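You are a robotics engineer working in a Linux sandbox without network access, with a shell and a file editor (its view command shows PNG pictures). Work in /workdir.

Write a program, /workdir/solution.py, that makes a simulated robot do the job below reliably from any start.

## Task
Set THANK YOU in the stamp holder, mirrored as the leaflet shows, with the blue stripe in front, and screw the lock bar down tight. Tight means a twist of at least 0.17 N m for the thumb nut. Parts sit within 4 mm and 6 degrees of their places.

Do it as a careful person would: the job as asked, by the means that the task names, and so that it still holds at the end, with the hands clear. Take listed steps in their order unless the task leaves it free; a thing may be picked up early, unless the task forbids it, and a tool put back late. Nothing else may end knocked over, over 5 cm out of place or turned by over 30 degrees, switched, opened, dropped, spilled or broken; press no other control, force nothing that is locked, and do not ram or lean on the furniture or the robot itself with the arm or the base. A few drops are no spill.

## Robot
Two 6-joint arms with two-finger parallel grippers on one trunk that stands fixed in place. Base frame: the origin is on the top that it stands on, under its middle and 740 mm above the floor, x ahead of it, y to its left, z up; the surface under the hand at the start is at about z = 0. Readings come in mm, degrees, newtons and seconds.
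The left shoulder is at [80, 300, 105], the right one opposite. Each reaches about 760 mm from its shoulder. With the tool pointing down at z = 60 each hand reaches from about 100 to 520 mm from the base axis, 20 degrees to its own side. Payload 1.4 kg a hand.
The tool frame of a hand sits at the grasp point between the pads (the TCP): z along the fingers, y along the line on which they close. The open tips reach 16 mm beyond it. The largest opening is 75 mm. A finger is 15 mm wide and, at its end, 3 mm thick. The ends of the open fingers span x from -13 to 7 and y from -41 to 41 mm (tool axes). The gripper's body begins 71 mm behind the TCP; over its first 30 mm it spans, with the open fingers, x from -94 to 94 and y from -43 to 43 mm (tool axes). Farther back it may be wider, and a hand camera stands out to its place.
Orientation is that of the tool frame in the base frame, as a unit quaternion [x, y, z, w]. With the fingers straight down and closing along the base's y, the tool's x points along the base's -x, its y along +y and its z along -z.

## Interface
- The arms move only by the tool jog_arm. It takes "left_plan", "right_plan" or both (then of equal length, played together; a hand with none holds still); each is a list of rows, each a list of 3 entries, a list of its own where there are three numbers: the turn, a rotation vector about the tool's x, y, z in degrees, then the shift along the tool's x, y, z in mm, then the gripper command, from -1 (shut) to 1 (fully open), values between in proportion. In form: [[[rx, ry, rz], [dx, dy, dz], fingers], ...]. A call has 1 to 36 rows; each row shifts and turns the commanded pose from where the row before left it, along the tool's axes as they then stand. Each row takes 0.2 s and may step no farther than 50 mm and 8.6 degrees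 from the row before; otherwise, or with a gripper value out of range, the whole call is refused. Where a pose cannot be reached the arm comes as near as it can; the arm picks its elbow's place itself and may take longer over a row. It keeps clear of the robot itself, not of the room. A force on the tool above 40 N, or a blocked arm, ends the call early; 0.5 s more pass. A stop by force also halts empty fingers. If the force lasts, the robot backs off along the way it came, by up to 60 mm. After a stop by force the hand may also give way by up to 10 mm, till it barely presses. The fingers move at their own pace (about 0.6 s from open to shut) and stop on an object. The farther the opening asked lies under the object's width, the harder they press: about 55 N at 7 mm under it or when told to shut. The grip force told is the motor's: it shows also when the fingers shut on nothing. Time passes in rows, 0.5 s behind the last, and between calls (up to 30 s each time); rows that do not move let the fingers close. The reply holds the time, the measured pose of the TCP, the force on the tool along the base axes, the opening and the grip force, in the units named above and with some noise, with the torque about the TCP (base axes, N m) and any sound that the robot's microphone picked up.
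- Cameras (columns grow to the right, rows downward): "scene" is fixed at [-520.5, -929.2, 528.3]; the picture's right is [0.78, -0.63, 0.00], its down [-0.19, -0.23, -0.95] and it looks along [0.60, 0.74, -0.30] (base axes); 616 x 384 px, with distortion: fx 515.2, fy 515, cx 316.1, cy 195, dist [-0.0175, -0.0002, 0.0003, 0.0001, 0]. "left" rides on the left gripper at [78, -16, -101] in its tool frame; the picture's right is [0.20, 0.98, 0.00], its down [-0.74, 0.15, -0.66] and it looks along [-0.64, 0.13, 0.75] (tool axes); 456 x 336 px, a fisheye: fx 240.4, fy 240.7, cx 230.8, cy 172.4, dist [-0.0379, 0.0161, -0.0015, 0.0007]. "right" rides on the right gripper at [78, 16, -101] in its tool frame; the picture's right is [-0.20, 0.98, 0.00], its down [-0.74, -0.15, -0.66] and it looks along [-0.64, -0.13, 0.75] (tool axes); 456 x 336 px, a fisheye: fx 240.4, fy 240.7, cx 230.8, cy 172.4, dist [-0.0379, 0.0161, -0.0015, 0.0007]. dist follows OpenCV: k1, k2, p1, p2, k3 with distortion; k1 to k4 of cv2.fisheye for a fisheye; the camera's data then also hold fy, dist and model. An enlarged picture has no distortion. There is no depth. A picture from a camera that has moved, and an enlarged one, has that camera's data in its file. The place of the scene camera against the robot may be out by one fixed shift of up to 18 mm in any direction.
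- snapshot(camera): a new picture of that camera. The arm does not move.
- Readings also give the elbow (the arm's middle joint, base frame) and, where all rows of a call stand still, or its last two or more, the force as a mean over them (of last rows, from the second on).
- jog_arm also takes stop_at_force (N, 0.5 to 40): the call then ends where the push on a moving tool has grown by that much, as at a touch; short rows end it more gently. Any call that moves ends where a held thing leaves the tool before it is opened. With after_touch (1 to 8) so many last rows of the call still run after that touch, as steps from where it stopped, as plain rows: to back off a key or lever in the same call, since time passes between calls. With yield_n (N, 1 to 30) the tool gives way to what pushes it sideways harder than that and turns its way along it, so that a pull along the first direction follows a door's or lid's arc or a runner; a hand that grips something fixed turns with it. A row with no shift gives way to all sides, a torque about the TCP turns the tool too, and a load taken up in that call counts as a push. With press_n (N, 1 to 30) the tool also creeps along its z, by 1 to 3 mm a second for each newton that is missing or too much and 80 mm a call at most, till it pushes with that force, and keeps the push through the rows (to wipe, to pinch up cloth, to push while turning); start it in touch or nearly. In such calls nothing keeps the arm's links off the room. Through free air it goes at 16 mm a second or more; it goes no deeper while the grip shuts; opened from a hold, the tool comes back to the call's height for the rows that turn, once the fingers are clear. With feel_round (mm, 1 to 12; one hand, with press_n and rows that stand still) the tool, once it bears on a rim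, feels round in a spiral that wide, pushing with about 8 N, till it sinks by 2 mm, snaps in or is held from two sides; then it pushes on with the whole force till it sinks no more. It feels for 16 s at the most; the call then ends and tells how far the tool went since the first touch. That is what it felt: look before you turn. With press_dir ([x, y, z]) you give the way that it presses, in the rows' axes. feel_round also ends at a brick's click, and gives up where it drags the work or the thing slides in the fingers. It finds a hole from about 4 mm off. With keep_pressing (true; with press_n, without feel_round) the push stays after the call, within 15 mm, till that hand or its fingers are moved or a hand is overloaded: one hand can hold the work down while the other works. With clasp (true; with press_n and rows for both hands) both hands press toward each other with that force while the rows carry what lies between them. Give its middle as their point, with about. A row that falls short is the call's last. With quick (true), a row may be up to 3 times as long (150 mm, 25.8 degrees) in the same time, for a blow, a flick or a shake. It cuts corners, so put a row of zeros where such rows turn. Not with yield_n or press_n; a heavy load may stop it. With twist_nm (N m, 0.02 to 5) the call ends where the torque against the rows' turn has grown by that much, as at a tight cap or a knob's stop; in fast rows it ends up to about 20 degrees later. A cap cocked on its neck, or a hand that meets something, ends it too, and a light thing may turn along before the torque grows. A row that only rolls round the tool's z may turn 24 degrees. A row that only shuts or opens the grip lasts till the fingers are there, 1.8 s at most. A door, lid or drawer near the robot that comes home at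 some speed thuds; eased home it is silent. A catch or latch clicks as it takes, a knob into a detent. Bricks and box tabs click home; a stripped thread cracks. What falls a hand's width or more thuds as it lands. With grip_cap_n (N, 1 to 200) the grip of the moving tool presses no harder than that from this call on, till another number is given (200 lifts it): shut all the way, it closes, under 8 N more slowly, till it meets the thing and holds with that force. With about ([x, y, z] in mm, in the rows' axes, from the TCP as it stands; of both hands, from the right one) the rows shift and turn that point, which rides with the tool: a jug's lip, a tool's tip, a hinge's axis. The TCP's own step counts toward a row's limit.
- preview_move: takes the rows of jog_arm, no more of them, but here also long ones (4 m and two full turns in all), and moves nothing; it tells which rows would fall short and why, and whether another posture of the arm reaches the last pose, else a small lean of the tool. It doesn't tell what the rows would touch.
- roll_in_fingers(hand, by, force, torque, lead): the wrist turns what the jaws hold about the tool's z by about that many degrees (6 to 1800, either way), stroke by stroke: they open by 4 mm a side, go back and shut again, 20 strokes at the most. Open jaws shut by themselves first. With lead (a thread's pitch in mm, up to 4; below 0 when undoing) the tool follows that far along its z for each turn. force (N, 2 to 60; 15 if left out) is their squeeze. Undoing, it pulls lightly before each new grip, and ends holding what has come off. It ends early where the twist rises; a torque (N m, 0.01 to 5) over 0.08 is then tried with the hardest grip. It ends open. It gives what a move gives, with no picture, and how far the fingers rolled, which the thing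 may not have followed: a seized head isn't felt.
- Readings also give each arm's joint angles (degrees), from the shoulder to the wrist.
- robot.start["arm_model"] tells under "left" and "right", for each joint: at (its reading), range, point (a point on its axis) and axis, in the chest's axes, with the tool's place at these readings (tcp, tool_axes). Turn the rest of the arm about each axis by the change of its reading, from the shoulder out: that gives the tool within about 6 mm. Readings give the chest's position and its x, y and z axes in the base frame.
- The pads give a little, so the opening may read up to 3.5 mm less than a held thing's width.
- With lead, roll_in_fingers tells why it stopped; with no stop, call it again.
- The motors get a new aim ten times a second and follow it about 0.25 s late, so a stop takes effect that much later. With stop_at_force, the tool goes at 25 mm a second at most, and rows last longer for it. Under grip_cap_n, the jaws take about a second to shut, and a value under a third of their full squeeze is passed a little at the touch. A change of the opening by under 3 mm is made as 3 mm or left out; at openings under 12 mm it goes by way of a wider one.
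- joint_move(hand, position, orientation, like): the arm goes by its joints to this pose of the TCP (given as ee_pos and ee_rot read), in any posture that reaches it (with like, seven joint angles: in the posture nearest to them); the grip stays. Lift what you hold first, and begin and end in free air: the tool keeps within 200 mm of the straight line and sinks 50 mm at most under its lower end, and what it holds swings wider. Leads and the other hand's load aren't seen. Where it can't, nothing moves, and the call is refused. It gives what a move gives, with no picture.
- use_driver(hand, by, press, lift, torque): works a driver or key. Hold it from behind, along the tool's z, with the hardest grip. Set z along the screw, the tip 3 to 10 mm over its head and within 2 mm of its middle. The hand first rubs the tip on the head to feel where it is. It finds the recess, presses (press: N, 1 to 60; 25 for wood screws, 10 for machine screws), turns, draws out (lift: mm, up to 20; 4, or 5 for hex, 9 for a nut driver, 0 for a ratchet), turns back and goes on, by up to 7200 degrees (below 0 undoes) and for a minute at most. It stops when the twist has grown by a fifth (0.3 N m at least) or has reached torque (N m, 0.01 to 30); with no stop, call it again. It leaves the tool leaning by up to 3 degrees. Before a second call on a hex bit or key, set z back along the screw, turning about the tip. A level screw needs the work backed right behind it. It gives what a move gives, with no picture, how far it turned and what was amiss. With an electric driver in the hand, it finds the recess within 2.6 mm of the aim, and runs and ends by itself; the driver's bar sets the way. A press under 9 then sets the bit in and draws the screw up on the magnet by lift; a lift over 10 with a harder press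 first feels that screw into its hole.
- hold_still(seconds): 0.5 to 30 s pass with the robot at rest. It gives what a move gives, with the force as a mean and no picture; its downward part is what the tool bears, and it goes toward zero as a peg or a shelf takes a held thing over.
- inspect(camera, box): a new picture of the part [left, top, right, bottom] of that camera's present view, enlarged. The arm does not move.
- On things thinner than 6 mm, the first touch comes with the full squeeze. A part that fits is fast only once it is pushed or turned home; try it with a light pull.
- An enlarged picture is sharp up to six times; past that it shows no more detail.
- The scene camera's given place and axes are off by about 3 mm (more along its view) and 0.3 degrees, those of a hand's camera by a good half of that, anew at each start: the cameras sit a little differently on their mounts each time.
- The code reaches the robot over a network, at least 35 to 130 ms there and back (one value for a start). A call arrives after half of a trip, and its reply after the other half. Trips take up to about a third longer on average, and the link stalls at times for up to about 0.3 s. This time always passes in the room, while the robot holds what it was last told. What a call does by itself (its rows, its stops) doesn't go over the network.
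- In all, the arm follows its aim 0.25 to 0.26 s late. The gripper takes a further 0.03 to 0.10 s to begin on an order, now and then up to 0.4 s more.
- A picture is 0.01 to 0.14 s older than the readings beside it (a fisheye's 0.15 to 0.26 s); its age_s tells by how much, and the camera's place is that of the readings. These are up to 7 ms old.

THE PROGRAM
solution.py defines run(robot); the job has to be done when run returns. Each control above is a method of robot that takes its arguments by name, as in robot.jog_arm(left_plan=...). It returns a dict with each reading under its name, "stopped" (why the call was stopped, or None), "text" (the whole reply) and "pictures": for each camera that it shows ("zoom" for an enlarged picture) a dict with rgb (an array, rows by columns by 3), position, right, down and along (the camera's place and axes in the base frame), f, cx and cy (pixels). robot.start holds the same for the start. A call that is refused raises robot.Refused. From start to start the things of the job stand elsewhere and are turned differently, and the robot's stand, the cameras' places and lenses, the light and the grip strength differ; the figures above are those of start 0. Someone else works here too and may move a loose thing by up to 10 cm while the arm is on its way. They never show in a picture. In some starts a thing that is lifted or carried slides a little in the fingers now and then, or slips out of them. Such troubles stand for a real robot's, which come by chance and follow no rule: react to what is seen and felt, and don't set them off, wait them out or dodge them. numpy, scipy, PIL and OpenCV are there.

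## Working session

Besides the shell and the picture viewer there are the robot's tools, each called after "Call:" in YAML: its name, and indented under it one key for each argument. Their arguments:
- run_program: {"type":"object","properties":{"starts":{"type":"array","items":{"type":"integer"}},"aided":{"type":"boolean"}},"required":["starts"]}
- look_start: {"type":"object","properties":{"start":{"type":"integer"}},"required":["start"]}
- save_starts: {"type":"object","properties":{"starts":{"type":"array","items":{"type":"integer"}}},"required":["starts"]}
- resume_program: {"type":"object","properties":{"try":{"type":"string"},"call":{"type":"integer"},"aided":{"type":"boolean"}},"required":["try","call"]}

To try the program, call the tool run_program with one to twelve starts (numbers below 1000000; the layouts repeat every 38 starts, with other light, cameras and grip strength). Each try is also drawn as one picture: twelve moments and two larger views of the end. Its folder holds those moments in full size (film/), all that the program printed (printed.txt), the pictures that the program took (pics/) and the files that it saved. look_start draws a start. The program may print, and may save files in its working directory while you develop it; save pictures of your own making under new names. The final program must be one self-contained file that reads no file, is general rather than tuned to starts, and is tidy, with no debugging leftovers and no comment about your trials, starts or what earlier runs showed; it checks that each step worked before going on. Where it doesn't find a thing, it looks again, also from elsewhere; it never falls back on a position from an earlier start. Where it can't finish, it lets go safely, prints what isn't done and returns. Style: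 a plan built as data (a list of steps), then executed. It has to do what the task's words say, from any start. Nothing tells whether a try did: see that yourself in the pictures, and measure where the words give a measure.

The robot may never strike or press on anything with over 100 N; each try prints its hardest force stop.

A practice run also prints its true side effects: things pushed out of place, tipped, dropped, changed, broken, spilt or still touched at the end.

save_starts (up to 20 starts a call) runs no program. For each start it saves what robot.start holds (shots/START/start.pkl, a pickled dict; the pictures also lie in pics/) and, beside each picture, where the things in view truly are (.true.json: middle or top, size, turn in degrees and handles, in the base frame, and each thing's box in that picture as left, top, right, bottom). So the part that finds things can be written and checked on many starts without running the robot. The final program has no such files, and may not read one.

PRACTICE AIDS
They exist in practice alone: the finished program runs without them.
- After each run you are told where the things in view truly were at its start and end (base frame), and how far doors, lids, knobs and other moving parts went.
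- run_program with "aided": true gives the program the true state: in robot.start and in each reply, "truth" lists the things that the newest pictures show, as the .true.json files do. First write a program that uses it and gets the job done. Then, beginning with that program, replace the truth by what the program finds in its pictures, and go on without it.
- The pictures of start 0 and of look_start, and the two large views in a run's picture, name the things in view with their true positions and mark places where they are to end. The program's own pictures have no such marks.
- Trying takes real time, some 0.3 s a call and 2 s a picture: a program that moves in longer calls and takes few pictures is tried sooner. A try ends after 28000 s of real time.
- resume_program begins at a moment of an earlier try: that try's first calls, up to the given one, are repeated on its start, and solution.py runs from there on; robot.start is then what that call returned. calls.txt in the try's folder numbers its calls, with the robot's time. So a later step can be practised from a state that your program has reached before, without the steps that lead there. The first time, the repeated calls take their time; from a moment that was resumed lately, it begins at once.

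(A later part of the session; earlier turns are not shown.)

Call:
run_program:
  starts: [152,153,154,155,156,157,158,159,160,161,162,163]

```text
start 152: the program ran to its end; ended at 2063 s after 999 calls; force stops 0; side effects: none; picture: runs/051_start152/film.png
truly, at the start (base frame, mm): stamp holder middle [281.0, -29.0, 21.0], turned -105.0 degrees; letter t block middle [376.0, -195.0, 17.0], turned 177.0 degrees; letter h block middle [194.0, 128.0, 17.0], turned -5.0 degrees; letter a block middle [337.0, -156.0, 17.0], turned 85.0 degrees; letter n block middle [267.0, 137.0, 17.0], turned 168.0 degrees; letter k block middle [423.0, 110.0, 17.0], turned 116.0 degrees; heart block middle [161.0, 195.0, 17.0], turned -11.0 degrees; letter y block middle [176.0, 33.0, 17.0], turned -17.0 degrees; letter o block middle [410.0, -335.0, 17.0], turned 3.0 degrees; letter u block middle [241.0, 293.0, 17.0], turned -25.0 degrees; heart block middle [294.0, -188.0, 17.0], turned 23.0 degrees; lock bar middle [392.0, -84.0, 6.0], turned -92.0 degrees; thumb nut middle [62.0, -64.0, 7.0], turned 60.0 degrees; thumb nut middle [178.0, -180.0, 7.0], turned 131.0 degrees; lantern post middle [385.0, -433.0, 80.0], turned 90.0 degrees; letter e block middle [275.0, -295.0, 17.0], turned -87.0 degrees
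truly, at the end (base frame, mm): stamp holder middle [279.0, -29.0, 21.0], turned -106.0 degrees; letter t block middle [293.0, -75.0, 29.0], turned -106.0 degrees; letter h block middle [298.0, -55.0, 29.0], turned -105.0 degrees; letter a block middle [303.0, -36.0, 29.0], turned -105.0 degrees; letter n block middle [309.0, -17.0, 29.0], turned 74.0 degrees; letter k block middle [314.0, 2.0, 29.0], turned -106.0 degrees; heart block middle [273.0, 15.0, 29.0], turned -106.0 degrees; letter y block middle [256.0, -44.0, 29.0], turned -106.0 degrees; letter o block middle [262.0, -24.0, 29.0], turned 74.0 degrees; letter u block middle [267.0, -5.0, 29.0], turned -106.0 degrees; heart block middle [251.0, -63.0, 29.0], turned -106.0 degrees; lock bar middle [282.0, -30.0, 24.0], turned -105.0 degrees; thumb nut middle [301.0, 37.0, 36.0], turned 57.0 degrees; thumb nut middle [263.0, -97.0, 36.0], turned -110.0 degrees; pink mailer back wall middle [153.0, 640.0, 2.0], turned to -0.0 degrees (shut 90.0, open 0.0); doily panel middle [235.0, -575.0, 59.0], turned 0.0 degrees
truly, parts that move: pink mailer back wall turns from 90 (shut) to 0 (open) degrees: -0 at the start, -0 to -0 on the way, -0 at the end; pink mailer lid turns from 90 (shut) to 0 (open) degrees: -0 at the start, -0 to -0 on the way, -0 at the end
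THANK YOU is set and the lock bar is tight.

start 153: the program ran to its end; ended at 2114 s after 1080 calls; force stops 0; side effects: none; picture: runs/051_start153/film.png
truly, at the start (base frame, mm): stamp holder middle [368.0, 20.0, 21.0], turned 96.0 degrees; letter t block middle [231.0, 96.0, 17.0], turned 121.0 degrees; letter h block middle [154.0, 246.0, 17.0], turned -128.0 degrees; letter a block middle [169.0, -11.0, 17.0], turned 137.0 degrees; letter n block middle [326.0, 186.0, 17.0], turned -161.0 degrees; letter k block middle [499.0, 35.0, 17.0], turned 131.0 degrees; heart block middle [471.0, 207.0, 17.0], turned 138.0 degrees; letter y block middle [501.0, -36.0, 17.0], turned -129.0 degrees; letter o block middle [330.0, -285.0, 17.0], turned 110.0 degrees; letter u block middle [381.0, 286.0, 17.0], turned -30.0 degrees; heart block middle [201.0, -108.0, 17.0], turned 169.0 degrees; lock bar middle [455.0, 10.0, 6.0], turned -88.0 degrees; thumb nut middle [404.0, -144.0, 7.0], turned -138.0 degrees; thumb nut middle [476.0, -161.0, 7.0], turned -42.0 degrees; lantern post middle [435.0, -383.0, 80.0], turned 90.0 degrees; letter v block middle [325.0, 265.0, 17.0], turned -89.0 degrees
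truly, at the end (base frame, mm): stamp holder middle [361.0, 19.0, 21.0], turned -100.0 degrees; letter t block middle [379.0, -25.0, 29.0], turned -99.0 degrees; letter h block middle [383.0, -5.0, 29.0], turned 81.0 degrees; letter a block middle [386.0, 14.0, 29.0], turned -100.0 degrees; letter n block middle [389.0, 35.0, 29.0], turned 81.0 degrees; letter k block middle [393.0, 54.0, 29.0], turned -99.0 degrees; heart block middle [337.0, -18.0, 29.0], turned -99.0 degrees; letter y block middle [340.0, 1.0, 29.0], turned -99.0 degrees; letter o block middle [344.0, 21.0, 29.0], turned -99.0 degrees; letter u block middle [347.0, 42.0, 29.0], turned -99.0 degrees; heart block middle [350.0, 62.0, 29.0], turned -99.0 degrees; lock bar middle [365.0, 18.0, 24.0], turned -99.0 degrees; thumb nut middle [353.0, -51.0, 36.0], turned 132.0 degrees; thumb nut middle [376.0, 87.0, 36.0], turned 56.0 degrees; pink mailer middle [112.0, 690.0, 2.0], turned -90.0 degrees; pink mailer back wall middle [203.0, 690.0, 2.0], turned to -0.0 degrees (shut 90.0, open 0.0)
truly, parts that move: pink mailer back wall turns from 90 (shut) to 0 (open) degrees: -0 at the start, -0 to -0 on the way, -0 at the end; pink mailer right back ear turns from 90 (shut) to 0 (open) degrees: 0 at the start, 0 to 0 on the way, 0 at the end; pink mailer right outer wall turns from 90 (shut) to 0 (open) degrees: -0 at the start, -0 to -0 on the way, -0 at the end; pink mailer right lid wing turns from 90 (shut) to 0 (open) degrees: 0 at the start, 0 to 0 on the way, 0 at the end; pink mailer right inner wall turns from 90 (shut) to 0 (open) degrees: 0 at the start, 0 to 0 on the way, 0 at the end
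set H: the fingers did not get round it
set H: stopped in row 10 (left hand): the held thing left the tool; the commanded pose is now the measured one
set Y: the fingers did not get round it
THANK YOU is set and the lock bar is tight.

start 154: the program ran to its end; ended at 1938 s after 974 calls; force stops 0; side effects: none; picture: runs/051_start154/film.png
truly, at the start (base frame, mm): stamp holder middle [331.0, 49.0, 21.0], turned -81.0 degrees; letter t block middle [348.0, -326.0, 17.0], turned 63.0 degrees; letter h block middle [395.0, 299.0, 17.0], turned 131.0 degrees; letter a block middle [392.0, -115.0, 17.0], turned -168.0 degrees; letter n block middle [233.0, -80.0, 17.0], turned -108.0 degrees; letter k block middle [424.0, 151.0, 17.0], turned 38.0 degrees; heart block middle [168.0, 145.0, 17.0], turned -86.0 degrees; letter y block middle [455.0, -190.0, 17.0], turned 177.0 degrees; letter o block middle [149.0, -134.0, 17.0], turned 48.0 degrees; letter u block middle [197.0, -13.0, 17.0], turned -86.0 degrees; heart block middle [200.0, 311.0, 17.0], turned 57.0 degrees; lock bar middle [464.0, -40.0, 6.0], turned 87.0 degrees; thumb nut middle [481.0, 75.0, 7.0], turned 62.0 degrees; thumb nut middle [282.0, -99.0, 7.0], turned 132.0 degrees; lantern post middle [435.0, -383.0, 80.0], turned 90.0 degrees; letter v block middle [325.0, 265.0, 17.0], turned -89.0 degrees
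truly, at the end (base frame, mm): stamp holder middle [330.0, 49.0, 21.0], turned -81.0 degrees; letter t block middle [362.0, 13.0, 29.0], turned -81.0 degrees; letter h block middle [358.0, 33.0, 29.0], turned 99.0 degrees; letter a block middle [355.0, 52.0, 29.0], turned -81.0 degrees; letter n block middle [352.0, 72.0, 29.0], turned -81.0 degrees; letter k block middle [349.0, 92.0, 29.0], turned -81.0 degrees; heart block middle [306.0, 85.0, 29.0], turned -81.0 degrees; letter y block middle [316.0, 26.0, 29.0], turned -81.0 degrees; letter o block middle [312.0, 45.0, 29.0], turned 99.0 degrees; letter u block middle [310.0, 65.0, 29.0], turned -81.0 degrees; heart block middle [319.0, 6.0, 29.0], turned -81.0 degrees; lock bar middle [334.0, 50.0, 24.0], turned 99.0 degrees; thumb nut middle [323.0, 119.0, 36.0], turned 54.0 degrees; thumb nut middle [345.0, -19.0, 36.0], turned 56.0 degrees; pink mailer middle [112.0, 690.0, 2.0], turned -90.0 degrees; pink mailer back wall middle [203.0, 690.0, 2.0], turned to -0.0 degrees (shut 90.0, open 0.0)
truly, parts that move: pink mailer back wall turns from 90 (shut) to 0 (open) degrees: -0 at the start, -0 to -0 on the way, -0 at the end; pink mailer right back ear turns from 90 (shut) to 0 (open) degrees: 0 at the start, 0 to 0 on the way, 0 at the end; pink mailer right outer wall turns from 90 (shut) to 0 (open) degrees: -0 at the start, -0 to -0 on the way, -0 at the end; pink mailer right lid wing turns from 90 (shut) to 0 (open) degrees: 0 at the start, 0 to 0 on the way, 0 at the end; pink mailer right inner wall turns from 90 (shut) to 0 (open) degrees: 0 at the start, 0 to 0 on the way, 0 at the end
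check both rows and put the lock bar on: stopped in row 3 (right hand): the held thing left the tool; the commanded pose is now the measured one
check both rows and put the lock bar on: the fingers did not get round it
THANK YOU is set and the lock bar is tight.

start 155: the simulator could not run this start; take another

start 156: the program ran to its end; ended at 1844 s after 953 calls; force stops 0; side effects: none; picture: runs/051_start156/film.png
truly, at the start (base frame, mm): stamp holder middle [294.0, 5.0, 21.0], turned -93.0 degrees; letter t block middle [151.0, 45.0, 17.0], turned 79.0 degrees; letter h block middle [269.0, 207.0, 17.0], turned 90.0 degrees; letter a block middle [277.0, -135.0, 17.0], turned -134.0 degrees; letter n block middle [352.0, 257.0, 17.0], turned -15.0 degrees; letter k block middle [104.0, -62.0, 17.0], turned -28.0 degrees; heart block middle [248.0, 129.0, 17.0], turned 78.0 degrees; letter y block middle [309.0, -190.0, 17.0], turned 132.0 degrees; letter o block middle [378.0, -225.0, 17.0], turned -36.0 degrees; letter u block middle [154.0, 85.0, 17.0], turned -177.0 degrees; heart block middle [138.0, 174.0, 17.0], turned 25.0 degrees; lock bar middle [404.0, 51.0, 6.0], turned 69.0 degrees; thumb nut middle [203.0, 81.0, 7.0], turned 142.0 degrees; thumb nut middle [159.0, -80.0, 7.0], turned -24.0 degrees; lantern post middle [385.0, -383.0, 80.0], turned 90.0 degrees; lantern post middle [385.0, -431.0, 80.0], turned 90.0 degrees
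truly, at the end (base frame, mm): stamp holder middle [294.0, 5.0, 21.0], turned -93.0 degrees; letter t block middle [317.0, -37.0, 29.0], turned -93.0 degrees; letter h block middle [319.0, -17.0, 29.0], turned 87.0 degrees; letter a block middle [319.0, 3.0, 29.0], turned -93.0 degrees; letter n block middle [320.0, 24.0, 29.0], turned -93.0 degrees; letter k block middle [321.0, 44.0, 29.0], turned -93.0 degrees; heart block middle [274.0, -34.0, 29.0], turned -92.0 degrees; letter y block middle [275.0, -14.0, 29.0], turned -93.0 degrees; letter o block middle [276.0, 6.0, 29.0], turned 87.0 degrees; letter u block middle [277.0, 26.0, 29.0], turned -92.0 degrees; heart block middle [278.0, 46.0, 29.0], turned -92.0 degrees; lock bar middle [298.0, 5.0, 24.0], turned 87.0 degrees; thumb nut middle [294.0, -65.0, 36.0], turned 9.0 degrees; thumb nut middle [301.0, 75.0, 36.0], turned -123.0 degrees; pink mailer back wall middle [153.0, 690.0, 2.0], turned to -0.0 degrees (shut 90.0, open 0.0); pink mailer right back ear middle [151.0, 574.0, 2.0], turned to 0.0 degrees (shut 90.0, open 0.0)
truly, parts that move: pink mailer back wall turns from 90 (shut) to 0 (open) degrees: -0 at the start, -0 to -0 on the way, -0 at the end; pink mailer right back ear turns from 90 (shut) to 0 (open) degrees: 0 at the start, 0 to 0 on the way, 0 at the end; pink mailer right lid wing turns from 90 (shut) to 0 (open) degrees: 0 at the start, 0 to 0 on the way, 0 at the end; pink mailer tuck flap turns from 90 (shut) to 0 (open) degrees: -0 at the start, -0 to -0 on the way, -0 at the end; pink mailer right outer wall turns from 90 (shut) to 0 (open) degrees: -0 at the start, -0 to -0 on the way, -0 at the end; pink mailer lid turns from 90 (shut) to 0 (open) degrees: -0 at the start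, -0 to -0 on the way, -0 at the end
put the left nut on: stopped in row 9 (left hand): the held thing left the tool; the commanded pose is now the measured one
THANK YOU is set and the lock bar is tight.

start 157: the program ran to its end; ended at 2009 s after 1042 calls; force stops 0; side effects: none; picture: runs/051_start157/film.png
truly, at the start (base frame, mm): stamp holder middle [336.0, 10.0, 21.0], turned -90.0 degrees; letter h block middle [406.0, 232.0, 17.0], turned -45.0 degrees; letter a block middle [414.0, -26.0, 17.0], turned 106.0 degrees; letter n block middle [247.0, -47.0, 17.0], turned 43.0 degrees; letter k block middle [406.0, 181.0, 17.0], turned -93.0 degrees; heart block middle [240.0, 202.0, 17.0], turned 87.0 degrees; letter y block middle [209.0, -133.0, 17.0], turned -167.0 degrees; letter o block middle [47.0, -94.0, 17.0], turned -5.0 degrees; letter u block middle [201.0, -5.0, 17.0], turned 119.0 degrees; heart block middle [285.0, 194.0, 17.0], turned 97.0 degrees; lock bar middle [455.0, 10.0, 6.0], turned -88.0 degrees; thumb nut middle [276.0, -138.0, 7.0], turned -131.0 degrees; thumb nut middle [355.0, -144.0, 7.0], turned 127.0 degrees; lantern post middle [435.0, -383.0, 80.0], turned 90.0 degrees; letter v block middle [325.0, 265.0, 17.0], turned -89.0 degrees; letter e block middle [325.0, -245.0, 17.0], turned -87.0 degrees
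truly, at the end (base frame, mm): stamp holder middle [336.0, 10.0, 21.0], turned -90.0 degrees; letter t block middle [361.0, -31.0, 29.0], turned -90.0 degrees; letter h block middle [361.0, -11.0, 29.0], turned -90.0 degrees; letter a block middle [361.0, 9.0, 29.0], turned -90.0 degrees; letter n block middle [361.0, 29.0, 29.0], turned -89.0 degrees; letter k block middle [361.0, 49.0, 29.0], turned -90.0 degrees; heart block middle [318.0, 50.0, 29.0], turned -90.0 degrees; letter y block middle [318.0, -11.0, 29.0], turned -90.0 degrees; heart block middle [318.0, -31.0, 29.0], turned -90.0 degrees; lock bar middle [340.0, 9.0, 24.0], turned -90.0 degrees; thumb nut middle [340.0, -60.0, 36.0], turned 149.0 degrees; thumb nut middle [339.0, 80.0, 36.0], turned -102.0 degrees; pink mailer front wall middle [22.0, 690.0, 2.0], turned to 0.0 degrees (shut 90.0, open 0.0); pink mailer right front ear middle [23.0, 574.0, 2.0], turned to -0.0 degrees (shut 90.0, open 0.0); pink mailer left front ear middle [23.0, 806.0, 2.0], turned to -0.0 degrees (shut 90.0, open 0.0); doily panel middle [285.0, -525.0, 59.0], turned 0.0 degrees
truly, parts that move: pink mailer back wall turns from 90 (shut) to 0 (open) degrees: -0 at the start, -0 to -0 on the way, -0 at the end; pink mailer front wall turns from 90 (shut) to 0 (open) degrees: 0 at the start, 0 to 0 on the way, 0 at the end; pink mailer right back ear turns from 90 (shut) to 0 (open) degrees: 0 at the start, 0 to 0 on the way, 0 at the end; pink mailer right outer wall turns from 90 (shut) to 0 (open) degrees: -0 at the start, -0 to -0 on the way, -0 at the end; pink mailer right lid wing turns from 90 (shut) to 0 (open) degrees: 0 at the start, 0 to 0 on the way, 0 at the end; pink mailer right inner wall turns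 from 90 (shut) to 0 (open) degrees: 0 at the start, 0 to 0 on the way, 0 at the end; pink mailer lid turns from 90 (shut) to 0 (open) degrees: -0 at the start, -0 to -0 on the way, -0 at the end; pink mailer right front ear turns from 90 (shut) to 0 (open) degrees: -0 at the start, -0 to -0 on the way, -0 at the end
THANK YOU is set and the lock bar is tight.

start 158: the program ran to its end; ended at 1927 s after 1006 calls; force stops 0; side effects: none; picture: runs/051_start158/film.png
truly, at the start (base frame, mm): stamp holder middle [258.0, 47.0, 21.0], turned -89.0 degrees; letter t block middle [0.0, -124.0, 17.0], turned 81.0 degrees; letter h block middle [149.0, 14.0, 17.0], turned -124.0 degrees; letter a block middle [300.0, -125.0, 17.0], turned -64.0 degrees; letter k block middle [127.0, 183.0, 17.0], turned 51.0 degrees; heart block middle [203.0, 336.0, 17.0], turned 75.0 degrees; letter y block middle [135.0, 66.0, 17.0], turned 124.0 degrees; letter o block middle [99.0, -46.0, 17.0], turned 161.0 degrees; letter u block middle [210.0, 170.0, 17.0], turned -158.0 degrees; heart block middle [387.0, 148.0, 17.0], turned -153.0 degrees; lock bar middle [373.0, 22.0, 6.0], turned -103.0 degrees; thumb nut middle [25.0, -79.0, 7.0], turned 39.0 degrees; thumb nut middle [316.0, -198.0, 7.0], turned -121.0 degrees; lantern post middle [335.0, -383.0, 80.0], turned 90.0 degrees; lantern post middle [335.0, -431.0, 80.0], turned 90.0 degrees; letter v block middle [225.0, 265.0, 17.0], turned -89.0 degrees
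truly, at the end (base frame, mm): stamp holder middle [258.0, 47.0, 21.0], turned -88.0 degrees; letter t block middle [284.0, 7.0, 29.0], turned -88.0 degrees; letter h block middle [284.0, 27.0, 29.0], turned -88.0 degrees; letter a block middle [283.0, 47.0, 29.0], turned -88.0 degrees; letter n block middle [282.0, 67.0, 29.0], turned 92.0 degrees; letter k block middle [282.0, 87.0, 29.0], turned -88.0 degrees; heart block middle [238.0, 87.0, 29.0], turned -88.0 degrees; letter y block middle [240.0, 26.0, 29.0], turned -88.0 degrees; letter o block middle [239.0, 46.0, 29.0], turned 92.0 degrees; letter u block middle [239.0, 66.0, 29.0], turned -89.0 degrees; heart block middle [241.0, 6.0, 29.0], turned -88.0 degrees; lock bar middle [261.0, 47.0, 24.0], turned -88.0 degrees; thumb nut middle [263.0, -23.0, 36.0], turned -64.0 degrees; thumb nut middle [259.0, 117.0, 36.0], turned -7.0 degrees; pink mailer back wall middle [103.0, 690.0, 2.0], turned to -0.0 degrees (shut 90.0, open 0.0); doily panel middle [185.0, -525.0, 59.0], turned 0.0 degrees
truly, parts that move: pink mailer back wall turns from 90 (shut) to 0 (open) degrees: -0 at the start, -0 to -0 on the way, -0 at the end; pink mailer lid turns from 90 (shut) to 0 (open) degrees: -0 at the start, -0 to -0 on the way, -0 at the end; pink mailer right lid wing turns from 90 (shut) to 0 (open) degrees: 0 at the start, 0 to 0 on the way, 0 at the end; pink mailer tuck flap turns from 90 (shut) to 0 (open) degrees: -0 at the start, -0 to -0 on the way, -0 at the end
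set T: out of reach
THANK YOU is set and the lock bar is tight.

start 159: the program ran to its end; ended at 2008 s after 999 calls; force stops 0; side effects: none; picture: runs/051_start159/film.png
truly, at the start (base frame, mm): stamp holder middle [339.0, -2.0, 21.0], turned -97.0 degrees; letter t block middle [425.0, -150.0, 17.0], turned -177.0 degrees; letter h block middle [452.0, 131.0, 17.0], turned -114.0 degrees; letter a block middle [196.0, 226.0, 17.0], turned 159.0 degrees; letter n block middle [313.0, 160.0, 17.0], turned -15.0 degrees; letter k block middle [242.0, -11.0, 17.0], turned 14.0 degrees; heart block middle [262.0, 149.0, 17.0], turned 102.0 degrees; letter y block middle [146.0, -48.0, 17.0], turned 149.0 degrees; letter o block middle [405.0, -262.0, 17.0], turned -166.0 degrees; letter u block middle [234.0, 305.0, 17.0], turned 163.0 degrees; heart block middle [286.0, -162.0, 17.0], turned 39.0 degrees; lock bar middle [446.0, -34.0, 6.0], turned 100.0 degrees; thumb nut middle [238.0, 48.0, 7.0], turned 99.0 degrees; thumb nut middle [130.0, 24.0, 7.0], turned 71.0 degrees; lantern post middle [435.0, -383.0, 80.0], turned 90.0 degrees; letter v block middle [325.0, 265.0, 17.0], turned -89.0 degrees
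truly, at the end (base frame, mm): stamp holder middle [337.0, -3.0, 21.0], turned -97.0 degrees; letter t block middle [357.0, -46.0, 29.0], turned -97.0 degrees; letter h block middle [360.0, -26.0, 29.0], turned 83.0 degrees; letter a block middle [362.0, -6.0, 29.0], turned -97.0 degrees; letter n block middle [365.0, 13.0, 29.0], turned -97.0 degrees; letter k block middle [367.0, 33.0, 29.0], turned -97.0 degrees; heart block middle [314.0, -40.0, 29.0], turned -97.0 degrees; letter y block middle [317.0, -21.0, 29.0], turned -98.0 degrees; letter o block middle [319.0, 0.0, 29.0], turned -98.0 degrees; letter u block middle [322.0, 19.0, 29.0], turned -98.0 degrees; heart block middle [324.0, 39.0, 29.0], turned -98.0 degrees; lock bar middle [341.0, -3.0, 24.0], turned 83.0 degrees; thumb nut middle [332.0, -72.0, 36.0], turned 12.0 degrees; thumb nut middle [350.0, 66.0, 36.0], turned 146.0 degrees; pink mailer middle [112.0, 690.0, 2.0], turned -90.0 degrees; pink mailer back wall middle [203.0, 690.0, 2.0], turned to -0.0 degrees (shut 90.0, open 0.0)
truly, parts that move: pink mailer back wall turns from 90 (shut) to 0 (open) degrees: -0 at the start, -0 to -0 on the way, -0 at the end; pink mailer right back ear turns from 90 (shut) to 0 (open) degrees: 0 at the start, 0 to 0 on the way, 0 at the end; pink mailer right outer wall turns from 90 (shut) to 0 (open) degrees: -0 at the start, -0 to -0 on the way, -0 at the end; pink mailer right lid wing turns from 90 (shut) to 0 (open) degrees: 0 at the start, 0 to 0 on the way, 0 at the end; pink mailer right inner wall turns from 90 (shut) to 0 (open) degrees: 0 at the start, 0 to 0 on the way, 0 at the end
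THANK YOU is set and the lock bar is tight.

start 160: the program ran to its end; ended at 2096 s after 1049 calls; force stops 1, the hardest at 40 N; side effects: none; picture: runs/051_start160/film.png
truly, at the start (base frame, mm): stamp holder middle [292.0, -26.0, 21.0], turned -100.0 degrees; letter t block middle [170.0, -18.0, 17.0], turned 173.0 degrees; letter h block middle [107.0, -130.0, 17.0], turned -31.0 degrees; letter a block middle [244.0, -208.0, 17.0], turned 91.0 degrees; letter n block middle [125.0, -72.0, 17.0], turned 117.0 degrees; letter k block middle [189.0, -68.0, 17.0], turned -37.0 degrees; heart block middle [78.0, -23.0, 17.0], turned 135.0 degrees; letter y block middle [288.0, -165.0, 17.0], turned 174.0 degrees; letter u block middle [373.0, 125.0, 17.0], turned 15.0 degrees; heart block middle [283.0, 173.0, 17.0], turned -50.0 degrees; lock bar middle [414.0, -139.0, 6.0], turned -99.0 degrees; thumb nut middle [198.0, 76.0, 7.0], turned 71.0 degrees; thumb nut middle [329.0, -352.0, 7.0], turned 60.0 degrees; lantern post middle [385.0, -433.0, 80.0], turned 90.0 degrees; letter e block middle [275.0, -295.0, 17.0], turned -87.0 degrees; letter v block middle [275.0, 215.0, 17.0], turned -89.0 degrees
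truly, at the end (base frame, mm): stamp holder middle [290.0, -26.0, 21.0], turned -101.0 degrees; letter t block middle [308.0, -70.0, 29.0], turned -101.0 degrees; letter h block middle [312.0, -50.0, 29.0], turned -101.0 degrees; letter a block middle [315.0, -30.0, 29.0], turned -100.0 degrees; letter n block middle [319.0, -10.0, 29.0], turned 79.0 degrees; letter k block middle [323.0, 9.0, 29.0], turned -101.0 degrees; heart block middle [266.0, -62.0, 29.0], turned -100.0 degrees; letter y block middle [269.0, -42.0, 29.0], turned -101.0 degrees; letter o block middle [273.0, -22.0, 29.0], turned 79.0 degrees; letter u block middle [276.0, -2.0, 29.0], turned -101.0 degrees; heart block middle [280.0, 17.0, 29.0], turned -101.0 degrees; lock bar middle [294.0, -26.0, 24.0], turned -100.0 degrees; thumb nut middle [281.0, -95.0, 36.0], turned -44.0 degrees; thumb nut middle [307.0, 43.0, 36.0], turned -146.0 degrees; doily panel middle [235.0, -575.0, 59.0], turned 0.0 degrees; pink mailer middle [62.0, 640.0, 2.0], turned -90.0 degrees
truly, parts that move: pink mailer left outer wall turns from 90 (shut) to 0 (open) degrees: -0 at the start, -0 to -0 on the way, -0 at the end; pink mailer right lid wing turns from 90 (shut) to 0 (open) degrees: 0 at the start, 0 to 0 on the way, 0 at the end; pink mailer back wall turns from 90 (shut) to 0 (open) degrees: -0 at the start, -0 to -0 on the way, -0 at the end; pink mailer lid turns from 90 (shut) to 0 (open) degrees: -0 at the start, -0 to -0 on the way, -0 at the end
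set the left heart: stopped in row 6 (left hand): the held thing left the tool; the commanded pose is now the measured one
check both rows and put the lock bar on: stopped in row 2 (right hand): the force on the tool passed its limit at 40 N (the readings are from after the stop); the commanded pose is now the measured one
THANK YOU is set and the lock bar is tight.

start 161: the program ran to its end; ended at 1835 s after 950 calls; force stops 0; side effects: none; picture: runs/051_start161/film.png
truly, at the start (base frame, mm): stamp holder middle [261.0, 19.0, 21.0], turned -97.0 degrees; letter t block middle [416.0, -83.0, 17.0], turned -168.0 degrees; letter h block middle [111.0, 135.0, 17.0], turned -26.0 degrees; letter a block middle [225.0, -119.0, 17.0], turned 112.0 degrees; letter n block middle [408.0, 246.0, 17.0], turned -119.0 degrees; letter k block middle [338.0, 182.0, 17.0], turned 64.0 degrees; heart block middle [292.0, 154.0, 17.0], turned -97.0 degrees; letter y block middle [404.0, -142.0, 17.0], turned -178.0 degrees; letter o block middle [43.0, -104.0, 17.0], turned 117.0 degrees; letter u block middle [254.0, 196.0, 17.0], turned 127.0 degrees; heart block middle [109.0, 51.0, 17.0], turned -7.0 degrees; lock bar middle [391.0, 30.0, 6.0], turned 57.0 degrees; thumb nut middle [356.0, -221.0, 7.0], turned 26.0 degrees; thumb nut middle [123.0, -119.0, 7.0], turned -177.0 degrees; lantern post middle [385.0, -333.0, 80.0], turned 90.0 degrees; letter v block middle [275.0, 315.0, 17.0], turned -89.0 degrees
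truly, at the end (base frame, mm): stamp holder middle [260.0, 20.0, 21.0], turned -97.0 degrees; letter t block middle [280.0, -24.0, 29.0], turned -97.0 degrees; letter h block middle [283.0, -4.0, 29.0], turned -97.0 degrees; letter a block middle [285.0, 16.0, 29.0], turned -97.0 degrees; letter n block middle [287.0, 36.0, 29.0], turned 83.0 degrees; letter k block middle [290.0, 56.0, 29.0], turned -97.0 degrees; heart block middle [237.0, -18.0, 29.0], turned -97.0 degrees; letter y block middle [240.0, 2.0, 29.0], turned -97.0 degrees; letter o block middle [242.0, 21.0, 29.0], turned 83.0 degrees; letter u block middle [245.0, 42.0, 29.0], turned -97.0 degrees; heart block middle [247.0, 62.0, 29.0], turned -97.0 degrees; lock bar middle [263.0, 19.0, 24.0], turned -97.0 degrees; thumb nut middle [255.0, -50.0, 36.0], turned 85.0 degrees; thumb nut middle [272.0, 89.0, 36.0], turned 49.0 degrees; pink mailer right back ear middle [151.0, 624.0, 2.0], turned to 0.0 degrees (shut 90.0, open 0.0); pink mailer back wall middle [153.0, 740.0, 2.0], turned to -0.0 degrees (shut 90.0, open 0.0)
truly, parts that move: pink mailer right back ear turns from 90 (shut) to 0 (open) degrees: 0 at the start, 0 to 0 on the way, 0 at the end; pink mailer right outer wall turns from 90 (shut) to 0 (open) degrees: -0 at the start, -0 to -0 on the way, -0 at the end; pink mailer right lid wing turns from 90 (shut) to 0 (open) degrees: 0 at the start, 0 to 0 on the way, 0 at the end; pink mailer back wall turns from 90 (shut) to 0 (open) degrees: -0 at the start, -0 to -0 on the way, -0 at the end
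set U: stopped in row 11 (left hand): the held thing left the tool; the commanded pose is now the measured one
THANK YOU is set and the lock bar is tight.

start 162: the program ran to its end; ended at 1913 s after 985 calls; force stops 0; side effects: none; picture: runs/051_start162/film.png
truly, at the start (base frame, mm): stamp holder middle [333.0, -20.0, 21.0], turned -87.0 degrees; letter t block middle [448.0, 111.0, 17.0], turned 113.0 degrees; letter h block middle [162.0, 263.0, 17.0], turned 116.0 degrees; letter a block middle [225.0, -65.0, 17.0], turned 49.0 degrees; letter k block middle [288.0, 135.0, 17.0], turned -82.0 degrees; heart block middle [458.0, 189.0, 17.0], turned -2.0 degrees; letter y block middle [164.0, -186.0, 17.0], turned 58.0 degrees; letter o block middle [325.0, -211.0, 17.0], turned 177.0 degrees; heart block middle [109.0, 134.0, 17.0], turned 160.0 degrees; lock bar middle [454.0, -73.0, 6.0], turned -96.0 degrees; thumb nut middle [380.0, -164.0, 7.0], turned 62.0 degrees; thumb nut middle [275.0, -246.0, 7.0], turned 57.0 degrees; letter e block middle [325.0, -295.0, 17.0], turned -87.0 degrees; letter v block middle [325.0, 215.0, 17.0], turned -89.0 degrees; lantern post middle [435.0, -433.0, 80.0], turned 90.0 degrees; letter l block middle [260.0, -295.0, 17.0], turned -97.0 degrees
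truly, at the end (base frame, mm): stamp holder middle [333.0, -20.0, 21.0], turned -87.0 degrees; letter t block middle [360.0, -59.0, 29.0], turned -87.0 degrees; letter h block middle [359.0, -39.0, 29.0], turned -87.0 degrees; letter a block middle [358.0, -19.0, 29.0], turned -87.0 degrees; letter n block middle [357.0, 1.0, 29.0], turned -87.0 degrees; letter k block middle [356.0, 21.0, 29.0], turned -87.0 degrees; heart block middle [317.0, -62.0, 29.0], turned -87.0 degrees; letter y block middle [316.0, -42.0, 29.0], turned -87.0 degrees; letter o block middle [315.0, -21.0, 29.0], turned -87.0 degrees; letter u block middle [314.0, -1.0, 29.0], turned -87.0 degrees; heart block middle [313.0, 20.0, 29.0], turned -87.0 degrees; lock bar middle [336.0, -19.0, 24.0], turned -87.0 degrees; thumb nut middle [332.0, 50.0, 36.0], turned 77.0 degrees; thumb nut middle [341.0, -90.0, 36.0], turned -21.0 degrees; pink mailer middle [112.0, 640.0, 2.0], turned -90.0 degrees; pink mailer left outer wall middle [112.0, 765.0, 2.0], turned to -0.0 degrees (shut 90.0, open 0.0)
truly, parts that move: pink mailer back wall turns from 90 (shut) to 0 (open) degrees: -0 at the start, -0 to -0 on the way, -0 at the end; pink mailer left outer wall turns from 90 (shut) to 0 (open) degrees: -0 at the start, -0 to -0 on the way, -0 at the end; pink mailer front wall turns from 90 (shut) to 0 (open) degrees: 0 at the start, 0 to 0 on the way, 0 at the end; pink mailer right back ear turns from 90 (shut) to 0 (open) degrees: 0 at the start, 0 to 0 on the way, 0 at the end; pink mailer right outer wall turns from 90 (shut) to 0 (open) degrees: -0 at the start, -0 to -0 on the way, -0 at the end; pink mailer right lid wing turns from 90 (shut) to 0 (open) degrees: 0 at the start, 0 to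 0 on the way, 0 at the end; pink mailer right inner wall turns from 90 (shut) to 0 (open) degrees: 0 at the start, 0 to 0 on the way, 0 at the end
set the left heart: it is not there any more
check both rows and put the lock bar on: the fingers did not get round it
THANK YOU is set and the lock bar is tight.

start 163: the program ran to its end; ended at 1767 s after 887 calls; force stops 0; side effects: none; picture: runs/051_start163/film.png
truly, at the start (base frame, mm): stamp holder middle [337.0, -3.0, 21.0], turned -86.0 degrees; letter t block middle [386.0, -133.0, 17.0], turned -68.0 degrees; letter h block middle [361.0, 218.0, 17.0], turned -124.0 degrees; letter a block middle [468.0, -195.0, 17.0], turned 42.0 degrees; letter n block middle [234.0, -18.0, 17.0], turned -44.0 degrees; heart block middle [129.0, 136.0, 17.0], turned 14.0 degrees; letter y block middle [260.0, -125.0, 17.0], turned 6.0 degrees; letter o block middle [182.0, -117.0, 17.0], turned 39.0 degrees; letter u block middle [427.0, -22.0, 17.0], turned 150.0 degrees; heart block middle [202.0, 109.0, 17.0], turned 38.0 degrees; lock bar middle [480.0, -38.0, 6.0], turned -97.0 degrees; thumb nut middle [321.0, 163.0, 7.0], turned 141.0 degrees; thumb nut middle [143.0, -14.0, 7.0], turned -13.0 degrees; lantern post middle [435.0, -383.0, 80.0], turned 90.0 degrees; letter v block middle [325.0, 265.0, 17.0], turned -89.0 degrees; letter e block middle [325.0, -245.0, 17.0], turned -87.0 degrees
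truly, at the end (base frame, mm): stamp holder middle [336.0, -3.0, 21.0], turned -86.0 degrees; letter t block middle [364.0, -42.0, 29.0], turned -86.0 degrees; letter h block middle [363.0, -22.0, 29.0], turned 94.0 degrees; letter a block middle [361.0, -2.0, 29.0], turned -86.0 degrees; letter n block middle [360.0, 18.0, 29.0], turned -86.0 degrees; letter k block middle [359.0, 39.0, 29.0], turned -86.0 degrees; heart block middle [321.0, -45.0, 29.0], turned -86.0 degrees; letter y block middle [319.0, -25.0, 29.0], turned -86.0 degrees; letter o block middle [318.0, -5.0, 29.0], turned 94.0 degrees; letter u block middle [317.0, 15.0, 29.0], turned -86.0 degrees; heart block middle [315.0, 35.0, 29.0], turned -86.0 degrees; lock bar middle [340.0, -3.0, 24.0], turned -86.0 degrees; thumb nut middle [344.0, -72.0, 36.0], turned 35.0 degrees; thumb nut middle [335.0, 67.0, 36.0], turned -148.0 degrees; pink mailer middle [112.0, 690.0, 2.0], turned -90.0 degrees; pink mailer back wall middle [203.0, 690.0, 2.0], turned to -0.0 degrees (shut 90.0, open 0.0)
truly, parts that move: pink mailer right back ear turns from 90 (shut) to 0 (open) degrees: 0 at the start, 0 to 0 on the way, 0 at the end; pink mailer lid turns from 90 (shut) to 0 (open) degrees: -0 at the start, -0 to -0 on the way, -0 at the end; pink mailer right lid wing turns from 90 (shut) to 0 (open) degrees: 0 at the start, 0 to 0 on the way, 0 at the end; pink mailer right outer wall turns from 90 (shut) to 0 (open) degrees: -0 at the start, -0 to -0 on the way, -0 at the end; pink mailer back wall turns from 90 (shut) to 0 (open) degrees: -0 at the start, -0 to -0 on the way, -0 at the end
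THANK YOU is set and the lock bar is tight.
```

View /workdir/runs/051_start157/film.png

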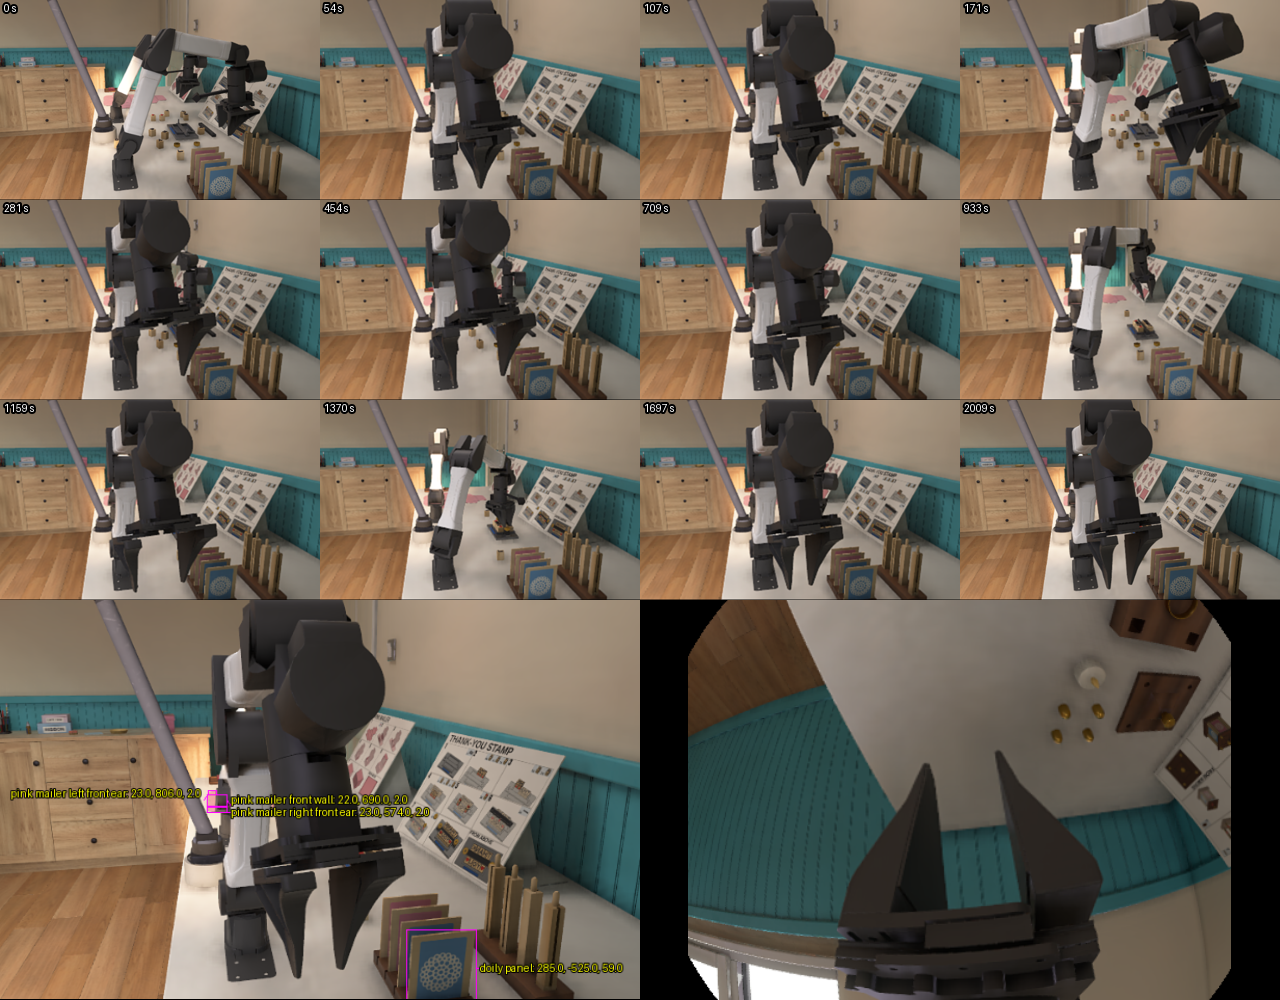

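```bash
cd /workdir; grep -n -i "force\|stop" runs/051_start160/calls.txt | head; ls runs/051_start160
```

```text
calls.txt
film
film.png
pics
printed.txt
solution.py
```

```bash
cd /workdir; ls runs/051_start157/pics | tail -8; tail -5 runs/051_start157/calls.txt | cut -c1-200; python - <<'E'
import glob,cv2,numpy as np
ims=[]
for d in sorted(glob.glob('runs/051_*')):
    fs=sorted(glob.glob(d+'/pics/*.png'),key=lambda f:int(f.split('/')[-1].split('_')[0]))
    if not fs: continue
    # last picture in which much wood shows
    best=None
    for f in fs[-40:]:
        im=cv2.imread(f); r=(im[...,2].astype(int)>1.9*im[...,1].astype(int))&(im[...,2]>70)
        n=cv2.connectedComponentsWithStats(r.astype(np.uint8))[2][1:,4]
        if (n>60).sum()>=2: best=f
    im=cv2.resize(cv2.imread(best or fs[-1]),(380,380)); cv2.putText(im,d[-3:]+' '+(best or fs[-1]).split('/')[-1],(4,16),0,.55,(0,0,255),2); ims.append(im)
while len(ims)%4: ims.append(ims[0]*0)
cv2.imwrite('/tmp/a.png',np.vstack([np.hstack(ims[i:i+4]) for i in range(0,len(ims),4)]))
E
```

```text
937_zoom.json
937_zoom.png
970_zoom.json
970_zoom.png
971_zoom.json
971_zoom.png
990_zoom.json
990_zoom.png
1038 2000.5 s jog_arm
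1039 2001.3 s joint_move
1040 2001.5 s preview_move
1041 2008.6 s jog_arm
1042 2009.4 s jog_arm
```

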